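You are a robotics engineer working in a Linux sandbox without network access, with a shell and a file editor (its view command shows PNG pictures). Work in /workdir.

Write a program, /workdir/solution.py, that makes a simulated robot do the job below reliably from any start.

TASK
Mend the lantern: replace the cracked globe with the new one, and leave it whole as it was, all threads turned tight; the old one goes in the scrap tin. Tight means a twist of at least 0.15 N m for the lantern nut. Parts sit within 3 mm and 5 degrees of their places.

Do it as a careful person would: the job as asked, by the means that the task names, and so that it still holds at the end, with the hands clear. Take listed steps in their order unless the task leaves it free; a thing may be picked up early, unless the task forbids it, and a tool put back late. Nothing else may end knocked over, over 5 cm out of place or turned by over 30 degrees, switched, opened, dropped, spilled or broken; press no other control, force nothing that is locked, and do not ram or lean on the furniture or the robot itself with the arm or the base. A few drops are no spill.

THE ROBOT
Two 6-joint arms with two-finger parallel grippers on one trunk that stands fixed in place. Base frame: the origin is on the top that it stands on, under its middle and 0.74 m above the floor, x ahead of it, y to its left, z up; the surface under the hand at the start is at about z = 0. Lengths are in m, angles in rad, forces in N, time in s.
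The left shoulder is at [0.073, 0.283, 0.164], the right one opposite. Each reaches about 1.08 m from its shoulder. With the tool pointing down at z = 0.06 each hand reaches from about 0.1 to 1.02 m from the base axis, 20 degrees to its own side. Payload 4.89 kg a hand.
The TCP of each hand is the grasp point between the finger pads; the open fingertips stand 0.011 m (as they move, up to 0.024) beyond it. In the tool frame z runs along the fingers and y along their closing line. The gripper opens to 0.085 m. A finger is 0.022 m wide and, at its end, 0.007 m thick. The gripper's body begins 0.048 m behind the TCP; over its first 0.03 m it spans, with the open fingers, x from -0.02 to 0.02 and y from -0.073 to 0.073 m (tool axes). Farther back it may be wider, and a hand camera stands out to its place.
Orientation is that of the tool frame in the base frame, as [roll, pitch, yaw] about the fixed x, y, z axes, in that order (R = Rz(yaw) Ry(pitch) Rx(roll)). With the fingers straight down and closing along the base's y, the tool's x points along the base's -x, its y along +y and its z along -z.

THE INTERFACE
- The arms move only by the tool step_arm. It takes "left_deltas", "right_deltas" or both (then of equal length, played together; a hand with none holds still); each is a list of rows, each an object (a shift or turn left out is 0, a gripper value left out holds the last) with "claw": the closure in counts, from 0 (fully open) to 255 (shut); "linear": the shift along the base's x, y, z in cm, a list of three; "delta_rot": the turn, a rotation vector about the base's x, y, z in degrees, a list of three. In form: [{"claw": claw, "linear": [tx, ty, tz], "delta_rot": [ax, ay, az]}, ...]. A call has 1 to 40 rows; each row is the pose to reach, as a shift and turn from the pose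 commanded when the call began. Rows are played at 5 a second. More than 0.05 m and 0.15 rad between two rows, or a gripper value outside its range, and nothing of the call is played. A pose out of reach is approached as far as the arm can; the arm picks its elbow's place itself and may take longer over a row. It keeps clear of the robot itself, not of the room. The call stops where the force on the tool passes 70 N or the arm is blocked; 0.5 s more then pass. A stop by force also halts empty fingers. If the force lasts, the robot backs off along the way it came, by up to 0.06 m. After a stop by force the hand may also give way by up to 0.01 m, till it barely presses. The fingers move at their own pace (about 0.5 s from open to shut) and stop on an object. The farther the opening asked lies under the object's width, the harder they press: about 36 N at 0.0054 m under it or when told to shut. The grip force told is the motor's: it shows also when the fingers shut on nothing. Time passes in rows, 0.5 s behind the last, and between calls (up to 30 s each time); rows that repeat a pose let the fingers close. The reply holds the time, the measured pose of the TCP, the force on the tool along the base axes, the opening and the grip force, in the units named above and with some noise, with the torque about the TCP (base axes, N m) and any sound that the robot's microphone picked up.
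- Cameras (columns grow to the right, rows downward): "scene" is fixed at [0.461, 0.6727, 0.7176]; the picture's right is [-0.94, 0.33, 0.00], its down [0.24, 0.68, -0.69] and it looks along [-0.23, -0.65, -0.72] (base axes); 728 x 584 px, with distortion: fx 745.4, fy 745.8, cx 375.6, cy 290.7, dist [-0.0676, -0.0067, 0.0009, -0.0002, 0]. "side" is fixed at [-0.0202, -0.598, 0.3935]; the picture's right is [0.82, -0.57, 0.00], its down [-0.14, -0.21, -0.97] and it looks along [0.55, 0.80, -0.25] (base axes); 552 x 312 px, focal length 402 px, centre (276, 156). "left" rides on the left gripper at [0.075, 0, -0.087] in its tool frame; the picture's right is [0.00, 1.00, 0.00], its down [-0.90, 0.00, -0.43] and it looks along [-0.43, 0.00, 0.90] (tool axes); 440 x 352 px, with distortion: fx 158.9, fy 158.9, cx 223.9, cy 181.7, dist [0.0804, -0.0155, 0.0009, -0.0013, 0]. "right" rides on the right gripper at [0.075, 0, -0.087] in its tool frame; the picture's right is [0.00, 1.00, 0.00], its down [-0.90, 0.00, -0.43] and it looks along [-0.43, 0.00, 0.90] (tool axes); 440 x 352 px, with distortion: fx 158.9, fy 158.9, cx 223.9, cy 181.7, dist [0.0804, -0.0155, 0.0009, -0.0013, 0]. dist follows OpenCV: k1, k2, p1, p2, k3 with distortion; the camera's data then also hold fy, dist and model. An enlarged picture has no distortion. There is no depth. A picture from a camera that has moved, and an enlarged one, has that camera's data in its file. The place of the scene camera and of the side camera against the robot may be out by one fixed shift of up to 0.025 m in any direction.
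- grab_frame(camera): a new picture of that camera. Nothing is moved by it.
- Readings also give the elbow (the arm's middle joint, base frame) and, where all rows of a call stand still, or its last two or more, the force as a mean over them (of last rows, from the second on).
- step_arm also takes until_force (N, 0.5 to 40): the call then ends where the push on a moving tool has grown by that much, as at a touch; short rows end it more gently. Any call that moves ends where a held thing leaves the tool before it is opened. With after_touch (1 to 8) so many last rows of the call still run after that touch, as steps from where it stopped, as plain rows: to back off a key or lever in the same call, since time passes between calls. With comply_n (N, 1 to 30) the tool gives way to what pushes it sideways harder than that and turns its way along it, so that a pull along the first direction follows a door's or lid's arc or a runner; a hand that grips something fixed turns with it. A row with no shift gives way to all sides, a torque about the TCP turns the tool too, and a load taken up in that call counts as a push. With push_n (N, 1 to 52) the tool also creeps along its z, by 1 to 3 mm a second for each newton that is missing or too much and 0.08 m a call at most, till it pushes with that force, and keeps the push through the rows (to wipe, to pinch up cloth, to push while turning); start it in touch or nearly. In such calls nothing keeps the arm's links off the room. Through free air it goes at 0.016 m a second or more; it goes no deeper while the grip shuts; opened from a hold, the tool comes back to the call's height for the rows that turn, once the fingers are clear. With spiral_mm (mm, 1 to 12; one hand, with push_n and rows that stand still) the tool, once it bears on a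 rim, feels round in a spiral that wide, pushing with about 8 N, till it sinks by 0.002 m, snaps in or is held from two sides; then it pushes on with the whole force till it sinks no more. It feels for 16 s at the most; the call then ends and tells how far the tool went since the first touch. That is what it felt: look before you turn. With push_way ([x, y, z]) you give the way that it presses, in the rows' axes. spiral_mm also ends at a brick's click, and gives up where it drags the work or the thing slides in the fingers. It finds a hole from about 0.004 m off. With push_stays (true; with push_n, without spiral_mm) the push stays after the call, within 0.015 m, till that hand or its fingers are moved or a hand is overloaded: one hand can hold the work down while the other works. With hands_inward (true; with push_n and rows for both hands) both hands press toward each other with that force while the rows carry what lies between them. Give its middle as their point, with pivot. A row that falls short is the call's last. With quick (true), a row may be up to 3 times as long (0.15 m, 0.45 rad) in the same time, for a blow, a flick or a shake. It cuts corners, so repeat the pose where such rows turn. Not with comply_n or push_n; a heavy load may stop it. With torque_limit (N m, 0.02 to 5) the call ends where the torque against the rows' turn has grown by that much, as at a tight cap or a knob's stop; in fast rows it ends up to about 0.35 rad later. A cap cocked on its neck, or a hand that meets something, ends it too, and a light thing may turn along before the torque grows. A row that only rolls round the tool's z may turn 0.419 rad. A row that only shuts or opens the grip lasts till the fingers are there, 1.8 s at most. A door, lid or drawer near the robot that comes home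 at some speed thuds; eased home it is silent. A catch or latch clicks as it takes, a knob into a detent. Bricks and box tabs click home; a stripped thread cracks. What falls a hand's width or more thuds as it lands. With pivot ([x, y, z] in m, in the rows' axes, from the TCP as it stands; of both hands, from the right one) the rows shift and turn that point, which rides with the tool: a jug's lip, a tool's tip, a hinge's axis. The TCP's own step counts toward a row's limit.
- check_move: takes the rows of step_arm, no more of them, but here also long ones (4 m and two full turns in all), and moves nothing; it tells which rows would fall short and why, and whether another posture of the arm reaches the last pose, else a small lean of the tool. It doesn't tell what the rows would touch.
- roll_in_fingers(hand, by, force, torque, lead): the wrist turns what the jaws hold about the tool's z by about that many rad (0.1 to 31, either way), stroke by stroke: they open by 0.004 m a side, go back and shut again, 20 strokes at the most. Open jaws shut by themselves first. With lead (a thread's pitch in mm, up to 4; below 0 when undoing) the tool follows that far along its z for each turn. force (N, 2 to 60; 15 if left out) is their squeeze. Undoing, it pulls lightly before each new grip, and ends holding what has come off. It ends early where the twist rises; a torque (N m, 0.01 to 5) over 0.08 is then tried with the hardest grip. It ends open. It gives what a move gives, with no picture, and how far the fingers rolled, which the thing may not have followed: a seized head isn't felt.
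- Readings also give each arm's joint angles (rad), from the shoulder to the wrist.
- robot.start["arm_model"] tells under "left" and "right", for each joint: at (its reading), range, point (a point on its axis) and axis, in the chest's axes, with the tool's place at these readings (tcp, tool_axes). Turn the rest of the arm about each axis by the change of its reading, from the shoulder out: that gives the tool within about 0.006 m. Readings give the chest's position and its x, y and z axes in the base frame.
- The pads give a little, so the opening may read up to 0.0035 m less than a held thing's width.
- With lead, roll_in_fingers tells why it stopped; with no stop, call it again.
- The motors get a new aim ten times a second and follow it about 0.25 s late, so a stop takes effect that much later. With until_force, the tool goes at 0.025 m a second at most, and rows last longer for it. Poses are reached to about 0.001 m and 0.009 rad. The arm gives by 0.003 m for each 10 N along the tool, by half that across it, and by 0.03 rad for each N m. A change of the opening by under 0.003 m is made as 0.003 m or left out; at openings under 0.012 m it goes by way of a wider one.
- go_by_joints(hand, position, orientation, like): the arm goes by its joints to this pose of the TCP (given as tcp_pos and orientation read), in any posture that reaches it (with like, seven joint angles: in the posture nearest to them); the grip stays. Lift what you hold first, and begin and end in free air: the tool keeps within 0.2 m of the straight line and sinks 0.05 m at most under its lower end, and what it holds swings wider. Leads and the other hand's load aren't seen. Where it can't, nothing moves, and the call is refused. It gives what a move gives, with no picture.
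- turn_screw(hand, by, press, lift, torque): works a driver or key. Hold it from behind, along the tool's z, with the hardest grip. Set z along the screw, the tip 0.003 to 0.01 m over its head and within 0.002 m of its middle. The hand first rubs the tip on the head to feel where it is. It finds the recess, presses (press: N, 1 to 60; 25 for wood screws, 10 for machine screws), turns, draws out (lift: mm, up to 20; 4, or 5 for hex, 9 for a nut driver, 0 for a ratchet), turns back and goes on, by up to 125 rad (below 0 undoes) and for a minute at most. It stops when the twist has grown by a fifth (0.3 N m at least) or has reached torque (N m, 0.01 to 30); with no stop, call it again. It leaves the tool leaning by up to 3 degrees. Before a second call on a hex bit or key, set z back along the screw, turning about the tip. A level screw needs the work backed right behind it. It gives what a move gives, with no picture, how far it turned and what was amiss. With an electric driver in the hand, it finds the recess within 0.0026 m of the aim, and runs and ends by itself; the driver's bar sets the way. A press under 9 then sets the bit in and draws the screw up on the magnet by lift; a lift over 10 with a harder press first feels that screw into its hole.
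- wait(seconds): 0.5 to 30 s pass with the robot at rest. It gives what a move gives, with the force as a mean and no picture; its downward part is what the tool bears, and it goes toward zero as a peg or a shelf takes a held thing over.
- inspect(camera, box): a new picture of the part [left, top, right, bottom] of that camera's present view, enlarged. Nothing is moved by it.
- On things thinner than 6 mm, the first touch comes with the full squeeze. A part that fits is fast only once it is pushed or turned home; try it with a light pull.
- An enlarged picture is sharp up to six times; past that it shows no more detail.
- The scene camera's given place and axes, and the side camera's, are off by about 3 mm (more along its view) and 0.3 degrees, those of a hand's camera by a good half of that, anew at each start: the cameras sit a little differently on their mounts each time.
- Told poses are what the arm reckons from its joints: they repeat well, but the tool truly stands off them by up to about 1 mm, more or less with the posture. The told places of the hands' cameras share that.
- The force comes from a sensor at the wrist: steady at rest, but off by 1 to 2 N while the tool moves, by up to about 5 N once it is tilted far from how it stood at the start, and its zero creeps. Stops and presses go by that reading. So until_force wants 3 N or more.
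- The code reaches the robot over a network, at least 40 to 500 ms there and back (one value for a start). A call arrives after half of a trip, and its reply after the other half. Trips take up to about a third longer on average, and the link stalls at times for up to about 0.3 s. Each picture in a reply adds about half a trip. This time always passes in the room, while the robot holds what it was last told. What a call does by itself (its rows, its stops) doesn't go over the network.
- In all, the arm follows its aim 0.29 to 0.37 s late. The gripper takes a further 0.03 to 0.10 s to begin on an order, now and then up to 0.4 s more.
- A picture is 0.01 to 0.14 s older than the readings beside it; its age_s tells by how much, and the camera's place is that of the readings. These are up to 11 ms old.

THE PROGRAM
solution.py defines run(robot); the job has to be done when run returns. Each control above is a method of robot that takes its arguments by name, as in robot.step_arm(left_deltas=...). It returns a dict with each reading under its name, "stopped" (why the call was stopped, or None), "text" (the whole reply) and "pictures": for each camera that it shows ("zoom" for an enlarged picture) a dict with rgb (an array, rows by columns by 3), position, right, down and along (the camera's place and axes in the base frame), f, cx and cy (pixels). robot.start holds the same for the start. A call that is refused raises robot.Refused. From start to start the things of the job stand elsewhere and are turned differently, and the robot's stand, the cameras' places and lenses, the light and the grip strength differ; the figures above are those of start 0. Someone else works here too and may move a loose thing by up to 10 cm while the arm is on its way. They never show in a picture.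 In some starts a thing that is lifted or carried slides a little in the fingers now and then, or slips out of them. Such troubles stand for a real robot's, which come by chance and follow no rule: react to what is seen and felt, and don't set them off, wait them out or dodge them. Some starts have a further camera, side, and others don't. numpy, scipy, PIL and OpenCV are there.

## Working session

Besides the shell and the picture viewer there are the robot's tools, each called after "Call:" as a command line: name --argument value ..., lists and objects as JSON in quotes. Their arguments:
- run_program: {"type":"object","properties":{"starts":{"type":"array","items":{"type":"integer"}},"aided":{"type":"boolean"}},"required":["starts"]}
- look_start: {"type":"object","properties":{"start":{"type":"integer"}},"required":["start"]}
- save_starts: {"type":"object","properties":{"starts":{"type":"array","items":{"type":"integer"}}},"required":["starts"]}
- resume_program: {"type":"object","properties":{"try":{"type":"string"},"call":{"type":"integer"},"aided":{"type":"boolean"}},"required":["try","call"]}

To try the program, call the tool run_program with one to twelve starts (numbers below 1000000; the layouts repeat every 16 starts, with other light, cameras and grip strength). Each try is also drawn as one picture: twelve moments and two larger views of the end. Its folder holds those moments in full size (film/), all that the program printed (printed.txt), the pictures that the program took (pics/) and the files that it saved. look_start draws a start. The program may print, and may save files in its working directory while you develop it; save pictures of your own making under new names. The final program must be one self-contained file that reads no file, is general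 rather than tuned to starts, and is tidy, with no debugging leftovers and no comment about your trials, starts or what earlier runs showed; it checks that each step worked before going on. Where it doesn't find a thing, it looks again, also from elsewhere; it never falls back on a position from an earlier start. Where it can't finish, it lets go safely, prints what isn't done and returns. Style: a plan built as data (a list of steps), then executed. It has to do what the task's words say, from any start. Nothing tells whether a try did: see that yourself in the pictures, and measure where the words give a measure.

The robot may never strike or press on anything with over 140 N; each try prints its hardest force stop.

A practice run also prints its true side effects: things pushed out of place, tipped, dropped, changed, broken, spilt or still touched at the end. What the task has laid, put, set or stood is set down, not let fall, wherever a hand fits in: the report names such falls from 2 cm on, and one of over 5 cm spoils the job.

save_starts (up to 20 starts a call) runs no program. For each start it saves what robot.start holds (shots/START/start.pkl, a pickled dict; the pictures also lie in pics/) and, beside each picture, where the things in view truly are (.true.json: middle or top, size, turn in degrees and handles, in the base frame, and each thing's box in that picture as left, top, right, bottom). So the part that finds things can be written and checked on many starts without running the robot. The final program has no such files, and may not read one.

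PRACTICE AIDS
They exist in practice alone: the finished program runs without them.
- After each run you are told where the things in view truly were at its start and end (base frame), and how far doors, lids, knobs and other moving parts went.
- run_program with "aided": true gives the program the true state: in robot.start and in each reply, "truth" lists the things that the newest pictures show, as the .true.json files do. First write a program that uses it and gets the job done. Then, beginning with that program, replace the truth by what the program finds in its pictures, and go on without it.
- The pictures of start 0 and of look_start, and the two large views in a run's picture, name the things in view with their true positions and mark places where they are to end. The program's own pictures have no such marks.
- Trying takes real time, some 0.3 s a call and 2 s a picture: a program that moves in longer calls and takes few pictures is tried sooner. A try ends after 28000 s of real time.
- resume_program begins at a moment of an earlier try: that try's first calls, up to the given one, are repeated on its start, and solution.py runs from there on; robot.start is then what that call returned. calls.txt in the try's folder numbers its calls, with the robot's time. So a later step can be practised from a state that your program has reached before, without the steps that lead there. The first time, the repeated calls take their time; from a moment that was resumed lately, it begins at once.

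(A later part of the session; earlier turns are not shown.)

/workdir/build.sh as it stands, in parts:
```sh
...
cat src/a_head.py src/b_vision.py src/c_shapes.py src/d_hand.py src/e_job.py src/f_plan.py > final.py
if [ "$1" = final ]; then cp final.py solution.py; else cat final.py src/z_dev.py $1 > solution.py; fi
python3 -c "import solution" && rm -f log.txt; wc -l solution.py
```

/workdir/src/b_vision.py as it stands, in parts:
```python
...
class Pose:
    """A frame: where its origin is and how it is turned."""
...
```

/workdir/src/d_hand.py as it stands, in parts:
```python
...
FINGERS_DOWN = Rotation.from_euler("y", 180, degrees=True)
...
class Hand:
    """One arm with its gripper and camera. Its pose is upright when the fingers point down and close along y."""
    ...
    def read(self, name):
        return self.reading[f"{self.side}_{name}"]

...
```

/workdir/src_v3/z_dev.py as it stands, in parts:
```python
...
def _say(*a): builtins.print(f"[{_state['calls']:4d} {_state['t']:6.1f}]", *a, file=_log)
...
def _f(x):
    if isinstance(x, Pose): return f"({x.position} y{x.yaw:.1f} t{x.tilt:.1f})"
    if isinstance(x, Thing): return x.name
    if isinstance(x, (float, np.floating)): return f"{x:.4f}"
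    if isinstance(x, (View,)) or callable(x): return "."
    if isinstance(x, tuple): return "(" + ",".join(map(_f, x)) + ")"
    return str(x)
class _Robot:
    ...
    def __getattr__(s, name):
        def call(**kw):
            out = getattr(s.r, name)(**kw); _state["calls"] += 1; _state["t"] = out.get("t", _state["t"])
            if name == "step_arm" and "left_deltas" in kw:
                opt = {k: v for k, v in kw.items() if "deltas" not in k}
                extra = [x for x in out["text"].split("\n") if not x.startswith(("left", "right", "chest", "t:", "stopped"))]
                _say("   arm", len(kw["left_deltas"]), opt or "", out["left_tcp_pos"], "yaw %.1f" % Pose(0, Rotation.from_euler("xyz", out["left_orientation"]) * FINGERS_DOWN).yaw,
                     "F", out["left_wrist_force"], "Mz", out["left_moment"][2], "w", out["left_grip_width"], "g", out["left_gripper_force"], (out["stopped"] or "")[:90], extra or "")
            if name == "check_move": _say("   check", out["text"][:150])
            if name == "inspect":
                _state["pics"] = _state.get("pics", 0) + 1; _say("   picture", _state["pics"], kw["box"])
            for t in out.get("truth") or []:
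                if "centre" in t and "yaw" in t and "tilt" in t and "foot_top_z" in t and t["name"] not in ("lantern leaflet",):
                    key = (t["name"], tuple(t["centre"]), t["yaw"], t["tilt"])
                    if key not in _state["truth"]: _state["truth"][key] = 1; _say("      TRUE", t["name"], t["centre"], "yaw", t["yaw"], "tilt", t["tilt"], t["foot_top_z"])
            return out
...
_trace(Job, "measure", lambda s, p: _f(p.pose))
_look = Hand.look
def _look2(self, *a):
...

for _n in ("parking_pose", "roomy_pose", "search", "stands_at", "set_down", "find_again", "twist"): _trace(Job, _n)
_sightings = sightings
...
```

```bash
cd /workdir && sed -n 1,360p src/e_job.py
```

```text
# ---------------------------------------------------------------- the job

ON_BOARD, ON_LANTERN, IN_TIN, IN_HAND, LOST = "on the board", "on the lantern", "in the tin", "in the hand", "lost"
HOVER = 0.055
STROKE = 92.0
GOES_HARD = 0.12        # a twist that a running nut doesn't take
FREE_YAWS = EASY_YAW + np.arange(-75, 76, 15)
WIGGLES = (0.0007, 0.0013, 0.002)
ASKEW, TOPPLED = 10.0, 45.0
LEVELS = ((0.008, 0.07, np.inf), (0.055, 0.0, 0.07), (0.14, 0.0, 0.1))  # table, tank, top: height, ring round the lantern


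@dataclass(frozen=True)
class Grip:
    """How a part is handled."""
    rise: float      # of the hand over the part's origin
    turn: float      # of the hand against the rods' line
    width: float
    opening: float
    squeeze: float   # the opening that is asked for to hold it
    entry: float     # how far it sinks into its seat after the first possible touch
    over: float      # of the hand over the middle of the part when that has toppled
    fallen: FallenShape


NUT_GRIP = Grip(rise=0.0145, turn=0, width=0.028, opening=0.038, squeeze=0.022, entry=0.0065, over=0.02, fallen=FALLEN_NUT)
HOOD_GRIP = Grip(rise=0.0475, turn=90, width=0.0375, opening=0.056, squeeze=0.03, entry=0.0165, over=0.014, fallen=FALLEN_HOOD)
GLOBE_GRIP = Grip(rise=-0.007, turn=0, width=0.054, opening=0.085, squeeze=0.05, entry=0.01, over=0.011, fallen=FALLEN_GLOBE)


@dataclass(eq=False)
class Thing:
    name: str
    shape: Shape
    place: str
    grip: Grip = None
    seat: Pose = None   # in the lantern's frame
    pose: Pose = None

    @property
    def middle(self):
        return upright(self.grip.fallen.middle * UP)


class OutOfReach(Setback):
    """The working hand has no room or no reach there."""


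class Job:
    def __init__(self, robot):
        self.left, self.right = Hand(robot, "left"), Hand(robot, "right")
        self.hand = self.left
        self.lantern, self.tin = Thing("lantern", TANK, ON_BOARD), Thing("scrap tin", TIN, ON_BOARD)
        self.parts = {part.name: part for part in (
            Thing("first nut", NUT, ON_LANTERN, NUT_GRIP, upright([ROD_SPAN, 0, NUT_TIGHT])),
            Thing("second nut", NUT, ON_LANTERN, NUT_GRIP, upright([-ROD_SPAN, 0, NUT_TIGHT])),
            Thing("hood", HOOD, ON_LANTERN, HOOD_GRIP, upright([0, 0, HOOD_SEAT])),
            Thing("cracked globe", GLOBE, ON_LANTERN, GLOBE_GRIP, upright([0, 0, GLOBE_SEAT])),
            Thing("new globe", GLOBE, ON_BOARD, GLOBE_GRIP, upright([0, 0, GLOBE_SEAT])))}
        self.nuts = [part for part in self.parts.values() if part.shape is NUT]
        self.board = self.held = self.in_hand = None
        self.tried_places = []

    @property
    def spare_hand(self):
        return self.right if self.hand is self.left else self.left

    def work_with(self, hand):
        if hand is not self.hand:
            self.hand.rest()
            self.hand = hand

    # ------------------------------------------------------------ where things are

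    def standing(self, besides):
        """The things that stand by themselves, as far as they have been found."""
        return [thing for thing in (self.lantern, self.tin, *self.parts.values())
                if thing.place in (ON_BOARD, IN_TIN) and thing.pose and thing is not besides]

    def mounted(self):
        return [part for part in self.parts.values() if part.place == ON_LANTERN]

    def shape_of(self, thing):
        """A thing's shape; the lantern's is that of what is uppermost on it."""
        if thing is not self.lantern:
            return thing.shape
        hooded = self.parts["hood"].place == ON_LANTERN
        edges = [] if hooded else [tank_edges(UP)]
        for part in self.mounted():
            if part.shape is NUT:
                edges.append(moved(circle(0.0142, 0.0, 40), part.seat))
            elif part.shape is HOOD or not hooded:
                edges.append(moved(part.shape.edges(UP), part.seat))
        patch = moved(HOOD.patch, self.parts["hood"].seat) if hooded else TANK.patch
        return replace(TANK, edges=lambda eye: np.vstack(edges), patch=patch)

    def note(self, thing, pose):
        thing.pose = pose
        if thing is self.lantern:
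            thing.pose = upright(pose.position, easy_yaw(pose.yaw))
            for part in self.mounted():
                part.pose = thing.pose * part.seat

    def vacant(self, thing, points):
        """Which of the points a loose thing could stand on."""
        free = self.board.behind_by(points) < 0.01
        for other in self.standing(thing):
            if other is self.lantern or other.shape is thing.shape:
                free &= np.linalg.norm((points - other.pose.position)[:, :2], axis=1) > other.shape.size
        return free

    def spot(self, thing, view, radius=NEARBY, turn=10.0, in_view=1.0):
        """Notes a thing's pose if the view shows it, or that share of it, near where it is believed to be."""
        shape = self.shape_of(thing)
        allowed = (lambda points: self.vacant(thing, points)) if self.board and thing.place == ON_BOARD else None
        for pose, likeness in sightings(view, shape, thing.pose, radius, 180 if shape is NUT else turn, allowed)[:1]:
            if likeness > in_view * shape.likeness:
                self.note(thing, pose)
                return True
        return False

    def look_at(self, thing, margin=0.02):
        return self.hand.look(thing.pose.position, thing.shape.size + margin)

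    def overview(self, point, yaw=0.0, half=0.25):
        """A wide view of the board round a point."""
        self.hand.travel(upright(at_height(point, SURVEY_HEIGHT), yaw))
        return self.hand.look(at_height(point, 0.06), half)

    def search(self, thing):
        """Finds a thing from high up: near where it was believed to be, or else anywhere."""
        thing = self.lantern if thing.place == ON_LANTERN else thing
        last = thing.pose.position
        for point, yaw, radius in [(last, 0, 0.13), (last, -90, 0.13)] + [(point, 0, 0.6) for point in WORK_AREA]:
            view = self.overview(point, yaw, 0.2)
            if self.spot(thing, view) or self.spot(thing, view, radius, 180):
                return
        raise Setback(f"the {thing.name} isn't in sight")

    def suspects(self, part, view):
        """The points, the likeliest first, where a wide view may show a part that lies in any way."""
        shape, found = part.grip.fallen, []
        twins = [other.pose.apply(part.middle.position) for other in self.parts.values()
                 if other.shape is part.shape and other is not part]
        for height, inner, outer in LEVELS:
            def allowed(points):
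                aside = np.linalg.norm((points - self.lantern.pose.position)[:, :2], axis=1)
                fine = (inner <= aside) & (aside < outer) & (self.board.behind_by(points) < 0.13)
                for twin in twins:
                    apart = np.linalg.norm(view.project(points) - view.project(twin), axis=1) * view.pixel_size(twin)
                    fine &= apart > 1.2 * part.shape.size
                return fine

            places = possible_places(view, shape, at_height(part.pose.position, height + shape.depth), 0.4, allowed)
            for rotations in shape.lies:
                found += matches([view], shape, places, rotations, ANY_WAY, apart=0.6 * shape.size)
        points = np.array([pose.position for pose, _ in found]).reshape(-1, 3)
        weights = np.array([evidence([view], shape, sighting) for sighting in found])
        weights *= np.where(self.board.behind_by(points) > 0.06, 0.3, 1.0)
        return points[best_apart(view.on_level(view.project(points), 0.0), weights, 5, 0.6 * shape.size)]

    def examine(self, part, point):
        """Looks from three sides whether a part lies at a point; notes its pose if so."""
        shape, yaw = part.grip.fallen, easy_yaw(heading(point - self.lantern.pose.position))
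        views = [self.hand.peer(point, CLOSE_LOOK_HEIGHT, yaw, shape.size + 0.03, aside) for aside in (0.0, -0.16, 0.16)]
        pose, likeness = how_it_lies(views, shape, point)
        pose = pose * part.middle.inverse()
        twin = any(np.linalg.norm((other.pose * part.middle).position - (pose * part.middle).position) < 0.012
                   for other in self.parts.values() if other.shape is part.shape and other is not part)
        if likeness > shape.likeness and not twin:
            part.pose = pose
        return part.pose is pose

    def locate(self, part):
        """Finds a part that may have fallen: first where it was last, then from high up."""
        last = (part.pose * part.middle).position
        if self.examine(part, last):
            return
        for point in (last, *WORK_AREA):
            if any(self.examine(part, suspect) for suspect in self.suspects(part, self.overview(point))):
                return
        raise Setback(f"the {part.name} isn't in sight")

    # ------------------------------------------------------------ where there is room

    def room(self, cylinders, positions, yaw, besides):
        """How clear of all else the cylinders (x, y, radius, bottom) stay when their frame is at each position."""
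        least = np.full(len(positions), np.inf)
        for x, y, radius, bottom in cylinders:
            foot = positions + spin(yaw).apply([x, y, bottom])
            least = np.minimum(least, 0.025 + 0.4 * foot[:, 2] - radius - self.board.behind_by(foot))
            for other in self.standing(besides):
                for other_x, other_y, other_radius, top in other.shape.bulk:
                    away = foot - other.pose.apply([other_x, other_y, top])
                    aside = np.linalg.norm(away[:, :2], axis=1) - radius - other_radius
                    least = np.minimum(least, np.maximum(aside, away[:, 2]))
        return least

    def first_reachable(self, choices):
        """Of (merit, position, yaw), the best hand pose that is within reach."""
        for merit, position, yaw in sorted(choices, key=lambda choice: -choice[0])[:60]:
            if self.hand.reaches(upright(position, yaw)):
                return upright(position, yaw)
        raise OutOfReach("the hand finds no room")

    def roomy_pose(self, part, position, yaws=FREE_YAWS):
        """The hand's pose at a position, at that one of the yaws at which it keeps clearest of all but the part."""
        rooms = [self.room(hand_bulk(part.grip.opening), position[None], yaw, part)[0] for yaw in yaws]
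        return self.first_reachable([(min(room, 0.03) - 2e-5 * abs(yaw - EASY_YAW), position, yaw)
                                     for room, yaw in zip(rooms, yaws) if room > min(max(rooms), 0) - 0.004])

    def carried_bulk(self):
        part = self.held
        return [(*spin(self.in_hand.yaw).apply([x, y, 0])[:2], radius, -part.grip.rise - part.shape.depth)
                for x, y, radius, _ in part.shape.bulk]

    def parking_pose(self, part):
        """The hand's pose for setting a part down on a free place of the board, clear of the arms' feet."""
        carried = self.carried_bulk()
        spots = level_grid(at_height(self.board.pose.position, BOARD_TOP + part.shape.depth + part.grip.rise), 0.34, 0.02)
        for place in self.tried_places:
            spots = spots[np.linalg.norm((spots - place)[:, :2], axis=1) > 0.04]
        to_lantern, *to_arms = (np.linalg.norm((spots - point)[:, :2], axis=1)
                                for point in (self.lantern.pose.position, self.left.base, self.right.base))
        handiness = -0.03 * to_lantern + 0.3 * np.minimum(np.min(to_arms, axis=0), 0.35)
        choices = []
        for yaw in FREE_YAWS[::2]:
            margin = np.min([self.board.inside_by(spots + spin(yaw).apply([x, y, 0])) - radius
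                             for x, y, radius, _ in carried], axis=0)
            room = self.room(hand_bulk(part.grip.opening) + carried, spots, yaw, part)
            merit = np.minimum(room, 0.035) + 0.5 * np.minimum(margin, 0.03) + handiness - 2e-5 * abs(yaw - self.hand.pose.yaw)
            fit = (room > 0.008) & (margin > 0.006)
            choices += [(value, spot, yaw) for value, spot in zip(merit[fit], spots[fit])]
        return self.first_reachable(choices)

    # ------------------------------------------------------------ getting ready

    def survey(self):
        """Finds the lantern, the board, the new globe and the tin."""
        self.left.rise(SURVEY_HEIGHT)
        self.right.rest()
        self.board = None
        for thing in (self.lantern, self.parts["new globe"], self.tin):
            thing.pose = None
        for point in WORK_AREA:
            self.lantern.pose = upright(at_height(point, 0.0))
            if self.spot(self.lantern, self.overview(point), 0.25, 180):
                break
        else:
            raise Setback("the lantern isn't in sight")
        middle = self.lantern.pose.position
        views = [self.overview(middle + [0.03, aside, 0]) for aside in (0.14, -0.18)]
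        self.board = Board(views, middle)
        for thing in (self.parts["new globe"], self.tin):
            thing.pose = upright(self.board.pose.position + thing.shape.depth * UP)
            found = [sighting for view in views for sighting in
                     sightings(view, thing.shape, thing.pose, 0.36, 180, lambda points: self.vacant(thing, points))]
            pose, likeness = max(found, key=lambda sighting: sighting[1], default=(None, 0))
            if likeness > thing.shape.likeness:
                thing.pose = pose
            else:
                self.search(thing)

    def calibrate(self):
        """Finds how the camera really sits on the hand, from the nuts as seen from all round."""
        seen = []
        for yaw, height in ((0, 0.3), (90, 0.24), (45, 0.3), (-30, 0.24), (-75, 0.3), (-125, 0.24)):
            goal = upright(at_height(self.lantern.pose.position, height), yaw)
            if not self.hand.reaches(goal):
                continue
            self.hand.move(goal)
            view = self.hand.look(at_height(goal.position, NUT_TIGHT), 0.07)
            seen += [(view, number, view.project(nut.pose.position))
                     for number, nut in enumerate(self.nuts) if self.spot(nut, view)]

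        def misfit(unknown):
            for view, _, _ in seen:
                view.remount(unknown[:6])
            apart = [view.on_level(pixel, NUT_TIGHT)[:2] - unknown[6:].reshape(2, 2)[number] for view, number, pixel in seen]
            span = np.linalg.norm(unknown[6:8] - unknown[8:]) - 2 * ROD_SPAN
            return np.concatenate([unknown[:3] / 0.002, unknown[3:6] / 0.003, np.ravel(apart) / 0.00015, [span / 0.00003]])

        start = np.concatenate([np.zeros(6), *(nut.pose.position[:2] for nut in self.nuts)])
        fit = least_squares(misfit, start, x_scale=0.001, loss="soft_l1")
        if len(seen) < 8 or np.sqrt(np.mean(fit.fun[6:] ** 2)) > 3:
            self.search(self.lantern)
            raise Setback("the views of the nuts don't agree")
        self.hand.mount_error = fit.x[:6]
        self.hand.align()
        first, second = fit.x[6:].reshape(2, 2)
        self.note(self.lantern, upright(at_height((first + second) / 2, 0.0), heading(first - second)))

    # ------------------------------------------------------------ picking up

    def working_yaw(self, part):
        """The hand's yaw at which the fingers have room round a part on the lantern."""
        return easy_yaw(self.lantern.pose.yaw + part.grip.turn)

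    def grasp_pose(self, part):
        if part.place == ON_LANTERN:
            return self.round_part(part, self.working_yaw(part))
        yaws = FREE_YAWS
        if part.shape.period:
            yaws = yaws_like(part.pose.yaw + part.grip.turn, part.shape.period)
        return self.roomy_pose(part, part.pose.position + part.grip.rise * UP, yaws)

    def reach_for(self, part):
        """Brings the open fingers round a part."""
        for _ in range(3):
            grasp = self.grasp_pose(part)
            self.hand.travel(grasp.raised(HOVER))
            self.hand.grip(part.grip.opening)
            if self.spot(part, self.look_at(part)):
                break
            self.search(part)
        else:
            raise Setback(f"the {part.name} isn't where it seemed to be")
        yaw = grasp.yaw
        if part.shape.period:
            yaw += wrap(part.pose.yaw + part.grip.turn - yaw, part.shape.period)
        self.hand.move(self.round_part(part, yaw).raised(HOVER - 0.01))
        if self.hand.feel(self.round_part(part, yaw)):
            raise Setback(f"the fingers met something on their way to the {part.name}")
        self.centre_on(part, yaw)

    @staticmethod
    def round_part(part, yaw):
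        return upright(part.pose.position + part.grip.rise * UP, yaw)

    def measure(self, part):
        """Measures the part between the fingers; of a nut on its rod also the height."""
        view = self.look_at(part, 0.008)
        if not self.spot(part, view, 0.006, in_view=0.75):
            raise Setback(f"the {part.name} isn't between the fingers")
        if part.shape is NUT and part.place == ON_LANTERN:
            part.pose, _ = refine([view], NUT, part.pose, ANY_HEIGHT)
            part.seat = part.seat.at(part.pose.position[2])

    def centre_on(self, part, yaw):
        self.measure(part)
        self.hand.move(self.round_part(part, yaw))

    def squeeze(self, part, hand):
        hand.grip(part.grip.squeeze)
        if not hand.holds(part.grip.width):
            raise Setback(f"the fingers didn't take the {part.name}")

    def close_on(self, part):
        self.squeeze(part, self.hand)
        part.pose, _ = refine([self.look_at(part, 0.008)], part.shape, part.pose)
        self.held, self.in_hand = part, self.hand.pose.inverse() * part.pose

    def lift(self, part, turn=0.0):
        """Takes the held part up. Out of a seat it is drawn gently, turning that much."""
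        out = upright(self.hand.aim.position + (part.grip.entry + 0.008) * UP, self.hand.aim.yaw + turn)
        limit = {"torque_limit": GOES_HARD} if turn else {}
        if part.place != ON_BOARD and self.hand.feel(out, pace=0.002, **limit):
            self.held = None
```

```bash
cd /workdir && sed -n 360,710p src/e_job.py; cat src/f_plan.py
```

```text
            self.held = None
            raise Setback(f"the {part.name} is stuck")
        part.place = IN_HAND
        self.hand.rise()

    def pick_up(self, part):
        if part.shape is NUT:
            self.unscrew(part)
        if self.held is not part:
            self.reach_for(part)
            self.close_on(part)
            self.lift(part)

    def check_grip(self):
        """Measures how the held part lies in the fingers. It can slide along the pads and swing between them."""
        part, toppled = self.held, self.in_hand.tilt > TOPPLED
        shape, origin = (part.grip.fallen, part.middle) if toppled else (part.shape, upright([0, 0, 0]))
        view = self.hand.look((self.hand.pose * self.in_hand * origin).position, shape.size + 0.015)
        hand, expected = self.hand.pose, self.hand.pose * self.in_hand * origin
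        slides = level_grid(np.zeros(3), 0.016, shape.grain)[:, [0, 2, 1]]
        swings = [Rotation.from_rotvec(hand.rotation.apply([0, pitch, 0]), degrees=True) for pitch in range(-24, 25, 3)]
        rotations = [swing * expected.rotation * about for swing in swings for about in spread(shape, 15 if shape is NUT else 4)]
        found = matches([view], shape, expected.position + hand.rotation.apply(slides), rotations, IN_FINGERS, axes=hand.rotation)
        seen = found and found[0][1] > 0.8 * shape.likeness
        if not self.hand.holds(part.grip.width) or not (seen or toppled):
            raise Setback(f"the {part.name} doesn't lie in the fingers as it should")
        if seen:
            slid, steady = found[0][0], refine([view], shape, expected)[0]
            unmoved = (np.linalg.norm(steady.position - expected.position) < 0.001
                       and np.linalg.norm(slid.position - steady.position) < 0.0025 and (steady.inverse() * slid).tilt < 2.5)
            self.in_hand = hand.inverse() * (steady if unmoved else slid) * origin.inverse()

    # ------------------------------------------------------------ setting down

    def delivery_pose(self, target, yaw):
        """The hand's pose, near a yaw, that brings the held part upright to a target."""
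        axis = self.in_hand.rotation.apply(UP)
        righting = Rotation.align_vectors([UP], [axis])[0]
        if self.held.shape is HOOD:
            yaw += wrap(target.yaw - yaw - Pose(axis, righting * self.in_hand.rotation).yaw, 180)
        rotation = spin(yaw) * righting
        return Pose(target.position - rotation.apply(self.in_hand.position), rotation)

    def set_down(self, target, yaw, entry=0.0):
        """Lowers the held part until it bears on its target, and lets go; entry is the depth of a close seat."""
        part, gap = self.held, entry + 0.005
        self.check_grip()
        self.hand.travel(self.delivery_pose(target, yaw).at(self.hand.aim.position[2]))
        if self.hand.feel(self.delivery_pose(target, yaw).raised(gap)):
            raise Setback(f"the {part.name} met something on its way down")
        self.check_grip()
        goal = self.delivery_pose(target, yaw)
        self.hand.move(goal.raised(gap))
        touched = self.hand.feel(goal.raised(-0.008), pace=0.0015)
        for radius in WIGGLES if entry else ():
            if self.hand.pose.position[2] - goal.position[2] > 0.003:
                self.hand.wiggle(radius)
        self.check_grip()
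        rest = self.hand.pose * self.in_hand
        if not touched or rest.position[2] - target.position[2] > (0.003 if entry else 0.008):
            raise Setback(f"the {part.name} didn't come to rest at the right height")
        part.pose = upright(at_height(rest.position, target.position[2]), rest.yaw)
        self.hand.grip(part.grip.opening)
        self.held = None
        self.hand.feel(self.hand.aim.raised(HOVER))

    def stands_at(self, part, position, within):
        """Looks whether a part stands upright at a position."""
        view = self.look_at(part)
        if not self.spot(part, view):
            return False
        pose, _ = refine([view], part.shape, part.pose, ANY_HEIGHT)
        return flat_distance(part.pose.position, position) < within and abs(pose.position[2] - position[2]) < 0.004

    def free_place(self, part):
        """Takes the held part over a free place of the board; returns the hand's pose for setting it down."""
        for _ in range(3):
            goal = self.parking_pose(part)
            self.hand.travel(goal.at(CARRY_HEIGHT))
            view = self.hand.look(goal.position, 0.2)
            for thing in self.standing(self.lantern):
                if flat_distance(thing.pose.position, goal.position) < 0.2 and not self.spot(thing, view):
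                    self.spot(thing, view, 0.11, 180)
            bulk = hand_bulk(part.grip.opening) + self.carried_bulk()
            if self.room(bulk, goal.position[None], goal.yaw, part)[0] > 0.004:
                return goal
        raise Setback("the board has no free place")

    def put_aside(self, part):
        """Sets a part down on a free place of the board."""
        if part.place != ON_BOARD:
            self.pick_up(part)
            goal = self.free_place(part)
            self.tried_places.append(goal.position)
            self.set_down(upright(goal.position - part.grip.rise * UP, goal.yaw + self.in_hand.yaw), goal.yaw)
            part.place = ON_BOARD
            if not self.stands_at(part, part.pose.position, 0.01):
                part.place = LOST
                raise Setback(f"the {part.name} doesn't stand where it was put")

    def is_in_tin(self, part):
        x, y, _ = self.tin.pose.inverse().apply((part.pose * part.middle).position)
        return max(abs(x), abs(y)) < TIN.size - 0.8 * part.shape.size

    def discard(self, part):
        """Stands a part in the scrap tin."""
        if part.place != IN_TIN:
            self.pick_up(part)
            self.search(self.tin)
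            middle = at_height(self.tin.pose.position, TIN_FLOOR + part.shape.depth)
            self.set_down(upright(middle), self.roomy_pose(part, middle + part.grip.rise * UP).yaw)
            part.place = IN_TIN
        self.search(self.tin)
        if part.pose.tilt > ASKEW or not self.spot(part, self.look_at(part)):
            self.locate(part)
        if not self.is_in_tin(part):
            part.place = LOST
            raise Setback(f"the {part.name} is outside the tin")

    def measure_lantern(self, part):
        """Measures the lantern with the camera straight over it, the hand being turned as a part needs it."""
        for _ in range(3):
            middle = at_height(self.lantern.pose.position, 0.12)
            if self.spot(self.lantern, self.hand.peer(middle, LOOKOUT_HEIGHT, self.working_yaw(part), TANK.size + 0.02)):
                return
            self.search(self.lantern)
        raise Setback("the lantern isn't where it seemed to be")

    def fit(self, part):
        """Sets a part into its seat on the lantern."""
        if part.place != ON_LANTERN:
            self.pick_up(part)
            self.measure_lantern(part)
            if part.shape is NUT:
                part.seat = part.seat.at(NUT_LOOSE)
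            target = self.lantern.pose * part.seat
            if part.shape is NUT:
                self.hand.move(upright(at_height(target.position, 0.228), self.working_yaw(part)))
                rod = Thing("rod", ROD, ON_LANTERN, pose=target.at(ROD_TIP))
                if not self.spot(rod, self.look_at(rod), 0.0025):
                    raise Setback("the rod's tip isn't in sight")
                target = rod.pose.at(NUT_LOOSE)
            self.set_down(target, self.working_yaw(part), part.grip.entry)
            part.place = ON_LANTERN
        self.measure_lantern(part)
        if not self.stands_at(part, self.lantern.pose.apply(part.seat.position), 0.003):
            raise Setback(f"the {part.name} doesn't sit right")

    # ------------------------------------------------------------ threads

    def take_stance(self, nut, turn):
        """With the fingers round a nut, turns the hand to that turn against the rods' line."""
        yaw = self.lantern.pose.yaw + turn
        self.hand.move(upright(self.hand.aim.position, yaw))
        self.centre_on(nut, yaw)

    def wind(self, nut, way):
        """Four strokes on a nut, 1 to undo it and -1 to do it up; tells whether it went hard.

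        The hand keeps its place where it can, as each new centring would walk the light lantern along.
        """
        wanted = self.round_part(nut, self.hand.aim.yaw)
        if flat_distance(wanted.position, self.hand.aim.position) > 0.0016:
            self.hand.move(wanted)
        elif abs(wanted.position[2] - self.hand.aim.position[2]) > 0.0012:
            self.hand.move(self.hand.aim.at(wanted.position[2]))
        turns = [{"delta_rot": [0, 0, angle]} for angle in np.linspace(0, way * STROKE, 5)]
        stroke = [{"claw": claw(0.024)}, *turns[1:], {**turns[-1], "claw": claw(nut.grip.opening)}, *turns[-2::-1]]
        loosening = way > 0 and nut.pose.position[2] < NUT_TIGHT + 0.002
        went_hard = self.hand.play(4 * stroke, **({} if loosening else {"torque_limit": GOES_HARD}))
        if went_hard:
            self.hand.grip(nut.grip.opening)
        self.measure(nut)
        return went_hard

    def unscrew(self, nut):
        """Unscrews a nut and lifts it off its rod. One that only rests on its thread is first turned into it."""
        if nut.place != ON_LANTERN:
            return
        self.measure_lantern(nut)
        self.reach_for(nut)
        if nut.pose.position[2] > NUT_NEARLY_OFF:
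            self.take_stance(nut, STROKE / 2)
            self.wind(nut, -1)
        self.take_stance(nut, -STROKE / 2)
        for _ in range(10):
            nearly_off = nut.pose.position[2] > NUT_NEARLY_OFF
            if self.wind(nut, 1) or nearly_off:
                break
        self.take_stance(nut, -STROKE / 2)
        self.squeeze(nut, self.hand)
        if self.hand.move(upright(self.hand.aim.position, self.hand.aim.yaw + 0.6 * STROKE), torque_limit=GOES_HARD):
            raise Setback(f"the {nut.name} goes hard")
        self.close_on(nut)
        self.lift(nut, 0.3 * STROKE)

    def screw_down(self, nut):
        """Runs a nut down its thread until it meets the hood."""
        if nut.place != ON_LANTERN:
            self.fit(nut)
        self.measure_lantern(nut)
        self.reach_for(nut)
        self.take_stance(nut, STROKE / 2)
        for _ in range(12):
            if self.wind(nut, -1):
                break
        if nut.pose.position[2] > NUT_TIGHT + 0.0012:
            raise Setback(f"the {nut.name} isn't down on the hood")

    def twist(self, wanted):
        """Shuts the fingers and turns on in small steps until the wrist feels a twist; returns the last one felt."""
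        idle = self.hand.read("moment")[2]
        self.hand.grip(0.0)
        for _ in range(40):
            self.hand.play([{"delta_rot": [0, 0, -1.5]}] * 3)
            felt = self.hand.read("moment")[2] - idle
            if felt >= wanted:
                break
        return felt

    def tighten(self, nut):
        """Turns a nut on until the wrist feels clearly more than the twist that counts as tight."""
        self.measure_lantern(nut)
        self.reach_for(nut)
        for wanted in TWISTS:
            self.take_stance(nut, 30)
            twist = self.twist(wanted)
            self.hand.grip(nut.grip.opening)
            self.measure(nut)
            if twist >= wanted and nut.pose.position[2] < NUT_TIGHT + 0.0012:
                print(f"The {nut.name} took a twist of {twist:.2f} N m.")
                return
        raise Setback(f"the {nut.name} isn't tight on the hood")

    # ------------------------------------------------------------ parts that have got away

    def gather(self, part):
        """Takes a part up as it lies, with the fingers down and closing square to its axis."""
        axis, tilt = part.pose.rotation.apply(UP), part.pose.tilt
        along, over = (part.middle.position[2], part.grip.over) if tilt > TOPPLED else (part.grip.rise - 0.015, 0.015)
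        yaws = FREE_YAWS if part.shape is not HOOD else yaws_like(part.pose.yaw + part.grip.turn, 180)
        if ASKEW < tilt < 180 - ASKEW:
            yaws = yaws_like(heading(axis), 180)
        grasp = self.roomy_pose(part, part.pose.apply(along * UP) + over * UP, yaws)
        self.hand.grip(part.grip.opening)
        self.hand.travel(grasp.raised(HOVER))
        if self.hand.feel(grasp) and self.hand.pose.position[2] > grasp.position[2] + 0.003:
            raise Setback(f"the fingers met something on their way to the {part.name}")
        self.squeeze(part, self.hand)
        lying = self.hand.pose.inverse() * part.pose * upright(along * UP)
        axis = lying.rotation.apply(UP)
        squared = Rotation.align_vectors([axis * [1, 0, 1]], [axis])[0] * lying.rotation
        self.held, self.in_hand = part, Pose(lying.position * [1, 0, 1], squared) * upright(-along * UP)
        self.lift(part)

    def regain(self, part):
        """Finds a lost part, and takes it up with either hand unless it is in its place."""
        self.work_with(self.left)
        self.locate(part)
        off = (self.lantern.pose * part.seat).inverse() * part.pose
        if off.tilt < 5 and abs(off.position[2]) < 0.003 and np.hypot(*off.position[:2]) < 0.01:
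            part.place, part.pose = ON_LANTERN, upright(part.pose.position, part.pose.yaw)
        elif part is self.parts["cracked globe"] and self.is_in_tin(part):
            part.place = IN_TIN
        else:
            try:
                self.gather(part)
            except OutOfReach:
                self.work_with(self.right)
                self.gather(part)

    def hand_over(self):
        """Gives a toppled part to the other hand, which takes it by its top, its fingers passing between the giver's."""
        part, giver, taker = self.held, self.hand, self.spare_hand
        side = giver.outward
        self.check_grip()
        x, _, z = self.in_hand.rotation.apply(UP)
        pitch = wrap(heading([z, x]) - 10) + 10
        yaw, leaning = -90 * side * np.sign(pitch), side * abs(pitch)
        giving, taking = (spin(25 * side) * Rotation.from_euler("x", share * leaning, degrees=True) for share in (-0.4, 0.6))
        giving, taking = giving * spin(yaw), Pose(MEETING, taking)
        giver.stand_by(25 * side + yaw)
        giver.move(Pose(MEETING - giving.apply(self.in_hand.apply(part.grip.rise * UP)), giving))
        self.check_grip()
        taking = Pose((giver.pose * self.in_hand).apply(part.grip.rise * UP), taking.rotation)
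        taker.grip(min(part.grip.opening, part.grip.width + 0.016))
        taker.stand_by(25 * side)
        taker.move(taking * upright(BACK_OFF * UP))
        if taker.feel(taking) or not taker.is_at(taking):
            raise Setback(f"the other hand didn't get round the {part.name}")
        self.squeeze(part, taker)
        self.hand, self.in_hand = taker, taker.pose.inverse() * giver.pose * self.in_hand
        self.clear_hands()

    def clear_hands(self):
        """Opens the fingers that carry nothing, sends the spare hand to rest and raises the working one."""
        for hand in (self.spare_hand, self.hand):
            if hand is not self.hand or not self.held:
                hand.grip(min(FULL_OPENING, hand.read("grip_width") + 0.012))
        self.spare_hand.rest()
        self.hand.straighten()
        self.hand.rise()

    def recover(self, doubtful):
        """Brings things into a state from which a step can begin anew; the doubtful parts are looked for afresh."""
        self.hand.play([{}])
        if self.held and not self.hand.holds(self.held.grip.width):
            self.held.place, self.held = LOST, None
        self.clear_hands()
        for part in self.parts.values():
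            if not self.held and (part.place == LOST or part in doubtful):
                part.place = LOST
                self.regain(part)
        if self.held and self.in_hand.tilt > TOPPLED:
            self.hand_over()
        if self.held and (self.hand is self.right or self.in_hand.tilt > ASKEW):
            self.put_aside(self.held)
        self.work_with(self.left)

    # ------------------------------------------------------------ steps

    def carry_out(self, step):
        """Does a step of the plan, several times if need be; tells whether it is done."""
        parts = [self.parts[name] for name in step.parts]
        for attempt in range(TRIES):
            try:
                if attempt:
                    self.recover(parts if attempt > 1 else [])
                step.action(self, *parts)
                return True
            except (Setback, self.hand.robot.Refused) as setback:
                print(f"Trying to {step.what}: {setback}.")
        return False

    def withdraw(self):
        self.hand.rise(SURVEY_HEIGHT)

    def let_go(self):
        """Sets down what a hand still holds, and takes the hand away."""
        self.clear_hands()
        if self.held:
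            self.put_aside(self.held)
        self.withdraw()


# ---------------------------------------------------------------- the plan

@dataclass(frozen=True)
class Step:
    what: str
    action: Callable
    parts: tuple = ()


PLAN = [
    Step("find the things", Job.survey),
    Step("calibrate the hand's camera", Job.calibrate),
    Step("unscrew the first nut", Job.unscrew, ("first nut",)),
    Step("put the first nut aside", Job.put_aside, ("first nut",)),
    Step("unscrew the second nut", Job.unscrew, ("second nut",)),
    Step("put the second nut aside", Job.put_aside, ("second nut",)),
    Step("put the hood aside", Job.put_aside, ("hood",)),
    Step("put the cracked globe in the tin", Job.discard, ("cracked globe",)),
    Step("seat the new globe", Job.fit, ("new globe",)),
    Step("put the hood back", Job.fit, ("hood",)),
    Step("set the first nut on its rod", Job.fit, ("first nut",)),
    Step("screw the first nut down", Job.screw_down, ("first nut",)),
    Step("set the second nut on its rod", Job.fit, ("second nut",)),
    Step("screw the second nut down", Job.screw_down, ("second nut",)),
    Step("tighten the first nut", Job.tighten, ("first nut",)),
    Step("tighten the second nut", Job.tighten, ("second nut",)),
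    Step("see that the cracked globe is still in the tin", Job.discard, ("cracked globe",)),
    Step("take the hand away", Job.withdraw),
]


def run(robot):
    job = Job(robot)
    for number, step in enumerate(PLAN):
        if not job.carry_out(step):
            job.carry_out(Step("let go", Job.let_go))
            print("Not done: " + "; ".join(step.what for step in PLAN[number:]) + ".")
            return
    print("The lantern is mended.")
```

```bash
cd /workdir && python3 - <<'E'
s=open('src/z_dev.py').read()
s=s.replace('"set_down", "find_again", "twist")','"set_down", "locate", "examine", "suspects", "gather", "hand_over", "regain", "recover", "wind", "twist")')
s=s.replace('''            if name == "step_arm" and "left_deltas" in kw:
''','''            if name == "step_arm":
                sd = "left" if "left_deltas" in kw else "right"
''')
s=s.replace('''_say("   arm", len(kw["left_deltas"]), opt or "", out["left_tcp_pos"], "yaw %.1f" % Pose(0, Rotation.from_euler("xyz", out["left_orientation"]) * FINGERS_DOWN).yaw,
                     "F", out["left_wrist_force"], "Mz", out["left_moment"][2], "w", out["left_grip_width"], "g", out["left_gripper_force"], (out["stopped"] or "")[:90], extra or "")''',
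'''pz = Pose(0, Rotation.from_euler("xyz", out[sd + "_orientation"]) * FINGERS_DOWN)
                _say("   arm" if sd == "left" else "   RARM", len(kw[sd + "_deltas"]), opt or "", out[sd + "_tcp_pos"], "yaw %.1f" % pz.yaw, "tilt %.0f" % pz.tilt if pz.tilt > 2 else "",
                     "F", out[sd + "_wrist_force"], "Mz", out[sd + "_moment"][2], "w", out[sd + "_grip_width"], "g", out[sd + "_gripper_force"], (out["stopped"] or "")[:90], extra or "")''')
s=s.replace('''_look = Hand.look''','''_how = how_it_lies
def how_it_lies(views, shape, point):
    out = _how(views, shape, point); _say("    how_it_lies", point, "->", _f(out[0]), "q %.2f" % out[1], "cpu %.0f" % time.process_time()); return out
_look = Hand.look''')
open('src/z_dev.py','w').write(s)
E
cat src/x_resume.py mk_resume.py x_drop.py; ./build.sh; ls runs | tail -5
```

```text
import base64
_S = pickle.loads(base64.b64decode(b'gASVewcAAAAAAAB9lCiMBWNhbGxzlEtLjAVtb3VudJSMFm51bXB5Ll9jb3JlLm11bHRpYXJyYXmUjAxfcmVjb25zdHJ1Y3SUk5SMBW51bXB5lIwHbmRhcnJheZSTlEsAhZRDAWKUh5RSlChLAUsGhZRoBowFZHR5cGWUk5SMAmY4lImIh5RSlChLA4wBPJROTk5K/////0r/////SwB0lGKJQzCDMP5Cg81iPzkTqr7JwBq/mLDZGnIyKT+L3U1b+yBCP/Jzp3fR3yu/lgL61+SYNL+UdJRijAZjYW1lcmGUaAVoCEsAhZRoCoeUUpQoSwFLA4WUaBKJQxg4Ln91bjazvxpgLFPJ4iU/0K2RWIZktj+UdJRijCFzY2lweS5zcGF0aWFsLnRyYW5zZm9ybS5fcm90YXRpb26UjAhSb3RhdGlvbpSTlCmBlGgFaAhLAIWUaAqHlFKUKEsBSwFLBIaUaBKJQyBCSDn7XxLmP1NI2EtBEeY/Sd3UJ4vpwz9mW7sZuAjEP5R0lGKIhpRihpSMDXJlYWRpbmdfZXJyb3KUaAVoCEsAhZRoCoeUUpQoSwFLA4WUaBKJQxiLRIWu8cQ1v8fNwmh8dUK/nV+t4lx1Aj+UdJRijAVib2FyZJRoBWgISwCFlGgKh5RSlChLAUsDhZRoEolDGAAAACAyPdc/AAAAAAD3JT/6fmq8dJOIP5R0lGJHP92Nu3////9oBWgISwCFlGgKh5RSlChLAUsChZRoEolDEAAAAOBZlsA/AAAAgE3H0z+UdJRih5SMBnRoaW5nc5R9lCiMB2xhbnRlcm6UjAxvbiB0aGUgYm9hcmSUaAVoCEsAhZRoCoeUUpQoSwFLA4WUaBKJQxika0SWXK7YP7JQjJA/aao/hmhxf86EBr2UdJRiaCApgZRoBWgISwCFlGgKh5RSlChLAUsBSwSGlGgSiUMgAAAAAAAAAAAAAAAAAAAAALJxVS/BL+q/w2iXAVlk4j+UdJRiiIaUYoaUToeUjAlzY3JhcCB0aW6UaEJoBWgISwCFlGgKh5RSlChLAUsDhZRoEolDGK566/JFk9g/JVRUP6O2yr8Obuf7qfGiP5R0lGJoICmBlGgFaAhLAIWUaAqHlFKUKEsBSwFLBIaUaBKJQyCIqZ1Vi6ORvGwJ+hoH93C8w1OwZYQRaT98Q0ou9v/vP5R0lGKIhpRihpROh5SMCWZpcnN0IG51dJSMDm9uIHRoZSBsYW50ZXJulGgFaAhLAIWUaAqHlFKUKEsBSwOFlGgSiUMYcnDmOIGj1z/4XTM3k1h6PzHk0K2Cp8U/lHSUYmggKYGUaAVoCEsAhZRoCoeUUpQoSwFLAUsEhpRoEolDIAAAAAAAAAAAAAAAAAAAAACycVUvwS/qv8NolwFZZOI/lHSUYoiGlGKGlGgFaAhLAIWUaAqHlFKUKEsBSwOFlGgSiUMY+n5qvHSTqD8AAAAAAAAAAJnl0K2Cp8U/lHSUYoeUjA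pzZWNvbmQgbnV0lGhlaAVoCEsAhZRoCoeUUpQoSwFLA4WUaBKJQxjWZqLzN7nZP9IaGV22w7g/D72fGi/dxD+UdJRiaCApgZRoBWgISwCFlGgKh5RSlChLAUsBSwSGlGgSiUMgAAAAAAAAAAAAAAAAAAAAALJxVS/BL+q/w2iXAVlk4j+UdJRiiIaUYoaUaAVoCEsAhZRoCoeUUpQoSwFLA4WUaBKJQxj6fmq8dJOovwAAAAAAAAAAd76fGi/dxD+UdJRih5SMBGhvb2SUaGVoBWgISwCFlGgKh5RSlChLAUsDhZRoEolDGKRrRJZcrtg/slCMkD9pqj8C3XGKjuTCP5R0lGJoICmBlGgFaAhLAIWUaAqHlFKUKEsBSwFLBIaUaBKJQyAAAAAAAAAAAAAAAAAAAAAAsnFVL8Ev6r/DaJcBWWTiP5R0lGKIhpRihpRoBWgISwCFlGgKh5RSlChLAUsDhZRoEolDGAAAAAAAAAAAAAAAAAAAAABq3nGKjuTCP5R0lGKHlIwNY3JhY2tlZCBnbG9iZZRoZWgFaAhLAIWUaAqHlFKUKEsBSwOFlGgSiUMYpGtEllyu2D+yUIyQP2mqPysXBFYOLcI/lHSUYmggKYGUaAVoCEsAhZRoCoeUUpQoSwFLAUsEhpRoEolDIAAAAAAAAAAAAAAAAAAAAACycVUvwS/qv8NolwFZZOI/lHSUYoiGlGKGlGgFaAhLAIWUaAqHlFKUKEsBSwOFlGgSiUMYAAAAAAAAAAAAAAAAAAAAAJMYBFYOLcI/lHSUYoeUjAluZXcgZ2xvYmWUaEJoBWgISwCFlGgKh5RSlChLAUsDhZRoEolDGDFCzEjgMN0/TZiKEIaoyT/2JjEIrBy6P5R0lGJoICmBlGgFaAhLAIWUaAqHlFKUKEsBSwFLBIaUaBKJQyD0w4QHM04TvE/ZciS7MVq8WubHyR8xw7sAAAAAAADwP5R0lGKIhpRihpRoBWgISwCFlGgKh5RSlChLAUsDhZRoEolDGAAAAAAAAAAAAAAAAAAAAACTGARWDi3CP5R0lGKHlHWMBGhlbGSUTnUu'))
def _load(robot):
    r = _Robot(robot)
    start = dict(robot.wait(seconds=0.5)); start["pictures"] = {c: robot.grab_frame(camera=c)["pictures"][c] for c in ("left", "right")}
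    r.start = start
    job = Job(r); job.hand.mount_error = _S["mount"]
    if "camera" in _S: job.hand.camera = Pose(*_S["camera"]); job.hand.reading_error = _S["reading_error"]
    job.hand.pose = job.hand.aim = job.hand.measured_pose()
    job.board = Board.__new__(Board); job.board.pose = upright(*_S["board"][:2]); job.board.half = _S["board"][2]
    for t in (job.lantern, job.tin, *job.parts.values()):
        place, pose, seat = _S["things"][t.name]; t.place = place; t.pose = pose and Pose(*pose)
        if seat is not None: t.seat = upright(seat)
    if _S["held"]: job.held = job.parts[_S["held"][0]]; job.in_hand = Pose(*_S["held"][1:])
    return job
def _go(job):
    for step in PLAN[99:]:
        if not job.carry_out(step): print("FAILED", step.what); return
    print("DONE")
def _go(job):
    nut = job.parts["first nut"]; hand = job.hand
    nut.place = ON_LANTERN; job.held = None; nut.seat = nut.seat.at(NUT_LOOSE)
    job.note(job.lantern, upright([0.385, 0.051, 0], -110))
    job.measure_lantern(nut); job.reach_for(nut); job.take_stance(nut, 0)
    z = hand.aim.position[2]
    def turn(by, n):
        for _ in range(n): hand.move(upright(hand.aim.position, hand.aim.yaw + by))
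    def pull():
        _say("PULL"); s = hand.feel(hand.aim.raised(0.004), pace=0.001); hand.move(hand.aim.at(z)); _say("PULLED", s)
    hand.grip(0.022); pull()
    _say("CCW"); turn(5, 4); pull()
    _say("CW"); turn(-15, 5); pull()
    _say("CCW"); turn(15, 7); pull()
    hand.grip(0.038)
    out = hand.robot.roll_in_fingers(hand="left", by=-3.0, lead=-1); _say(out["text"])

def run(robot):
    try: _go(_load(robot))
    except Exception: _say(traceback.format_exc()); raise
"""usage: mk_resume.py RUN STATE_NO [test.py] -> builds solution.py that goes on from that plan step"""
import sys,base64,pickle,os
run,no=sys.argv[1],int(sys.argv[2])
raw=open(f'runs/{run}/state_{no:02d}.pkl','rb').read()
print('calls',pickle.loads(raw)['calls'])
code=f'''
import base64
_S = pickle.loads(base64.b64decode({base64.b64encode(raw)!r}))
def _load(robot):
    r = _Robot(robot)
    start = dict(robot.wait(seconds=0.5)); start["pictures"] = {{c: robot.grab_frame(camera=c)["pictures"][c] for c in ("left", "right")}}
    r.start = start
    job = Job(r); job.hand.mount_error = _S["mount"]
    if "camera" in _S: job.hand.camera = Pose(*_S["camera"]); job.hand.reading_error = _S["reading_error"]
    job.hand.pose = job.hand.aim = job.hand.measured_pose()
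    job.board = Board.__new__(Board); job.board.pose = upright(*_S["board"][:2]); job.board.half = _S["board"][2]
    for t in (job.lantern, job.tin, *job.parts.values()):
        place, pose, seat = _S["things"][t.name]; t.place = place; t.pose = pose and Pose(*pose)
        if seat is not None: t.seat = upright(seat)
    if _S["held"]: job.held = job.parts[_S["held"][0]]; job.in_hand = Pose(*_S["held"][1:])
    return job
def _go(job):
    for step in PLAN[{no}:]:
        if not job.carry_out(step): print("FAILED", step.what); return
    print("DONE")
'''
if len(sys.argv)>3: code+=open(sys.argv[3]).read()
code+='''
def run(robot):
    try: _go(_load(robot))
    except Exception: _say(traceback.format_exc()); raise
'''
open('src/x_resume.py','w').write(code); os.system('./build.sh src/x_resume.py')
_rng = np.random.default_rng(int(time.time()))
_names = {"first nut": "lantern nut", "second nut": "lantern nut", "hood": "lantern hood", "cracked globe": "cracked globe", "new globe": "globe"}
_last = {}
def _watch(r):
    class W:
        start = r.start; Refused = r.Refused
        def __getattr__(s, name):
            def call(**kw):
                out = getattr(r, name)(**kw)
                if name == "inspect": _last["truth"] = out.get("truth")
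                return out
            return call
    return W()
def _drop(job, part, lean):
    hand = job.hand
    way = spin(_rng.uniform(0, 360))
    start = hand.aim
    height = _rng.uniform(0.03, 0.14)
    hand.move(start.raised(min(height, 0.05) - 0.015), pace=0.015)
    goal = Pose(start.position + height * UP + way.apply([_rng.uniform(0, 0.006), 0, 0]), Rotation.from_rotvec(way.apply([0, lean, 0]), degrees=True) * start.rotation)
    hand.move(goal, pace=0.015)
    _say("DROP", part.name, height, lean)
    hand.grip(min(0.085, part.grip.width + 0.01)); job.held = None
    hand.robot.wait(seconds=3)
    hand.move(upright(at_height(hand.aim.position, max(0.3, hand.aim.position[2])), hand.aim.yaw))
    return start.position
def _record(job, part, near, known):
    hand = job.hand
    for point in (near, (0.36, 0.3), (0.36, -0.1)):
        job.overview(point, 0, 0.25); n = _state["pics"]
        c = [t for t in _last["truth"] if t["name"] == _names[part.name] and "tilt" in t and all(np.linalg.norm(np.array(t["centre"]) - k) > 0.006 for k in known)]
        if c: break
    else:
        builtins.print("REC", part.name, "not seen"); return None
    t = c[0]; c = np.array(t["centre"]); pics = [n]
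    if not (flat_distance(c, job.lantern.pose.apply(part.seat.position)) < 0.003 and t["tilt"] < 2 and abs(t["foot_top_z"][0] - (part.seat.position[2] - part.shape.depth)) < 0.008):
        for yaw, off, h in ((-45, 0.075, 0.27), (-45, 0.0, 0.27), (-110, 0.0, 0.27)):
            goal = upright(at_height(c, h), yaw) * upright([off, 0, 0])
            if "hand would fall short" in hand.robot.check_move(left_deltas=[dict(zip(("linear", "delta_rot"), map(list, hand.way_to(goal))))])["text"]: continue
            hand.move(goal); hand.look(c, part.shape.size + 0.05); pics.append(_state["pics"])
        seated = False
    else: seated = True
    _say("REC", repr(dict(part=part.name, centre=t["centre"], yaw=t["yaw"], tilt=t["tilt"], z=t["foot_top_z"], pics=pics, seated=seated, lantern=[float(x) for x in job.lantern.pose.position[:2]] + [job.lantern.pose.yaw])))
    builtins.print("REC", part.name, t["centre"], t["tilt"], "seated" if seated else "", "moved %.3f" % flat_distance(c, near))
    return c, seated
def run(robot):
    try:
        job = Job(_watch(_Robot(robot))); hand = job.hand
        for step in PLAN[:2]: job.carry_out(step)
        def lift(part, turn=0.0):
            out = hand.aim.raised(part.grip.entry + 0.008)
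            if hand.feel(Pose(out.position, spin(turn) * out.rotation), pace=0.002):
                job.held = None; raise Setback("stuck")
            part.place = IN_HAND
        job.lift = lift
        pickle.dump(dict(mount=hand.mount_error, camera=(hand.camera.position, hand.camera.rotation), board=(job.board.pose.position, job.board.pose.yaw, job.board.half), tin=(job.tin.pose.position, job.tin.pose.yaw)), open("state_02.pkl", "wb"))
        known = [job.nuts[1].pose.position - [0, 0, 0.008]]
        for name in ("first nut", "second nut", "hood", "cracked globe", "new globe"):
            part = job.parts[name]
            if name == "cracked globe" and blocked: continue
            for k in range(3):
                if not job.carry_out(Step("take", Job.unscrew if part.shape is NUT else Job.pick_up, (name,))): return
                near = _drop(job, part, _rng.uniform(0, 4) + 8 * k + (20 * _rng.random() if name == "new globe" else 0))
                got = _record(job, part, near, known if part.shape is NUT else [])
                if not got: return
                if not got[1]: break
                part.place = ON_LANTERN; job.note(job.lantern, job.lantern.pose)
            else:
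                if part.shape is NUT: job.unscrew(part)
                job.pick_up(part); hand.rise(); job.put_aside(part); got = (part.pose.position - [0, 0, 0.008], False)
            part.place = "gone"
            if part.shape is NUT: known = [got[0]]
            blocked = got[0][2] > 0.12
            if blocked and part.shape is NUT: return
    except Exception as e: _say(traceback.format_exc()); builtins.print("ERR", e)
1507 solution.py
016_start8
016_start9
017_start8
018_start0
019_start0
```

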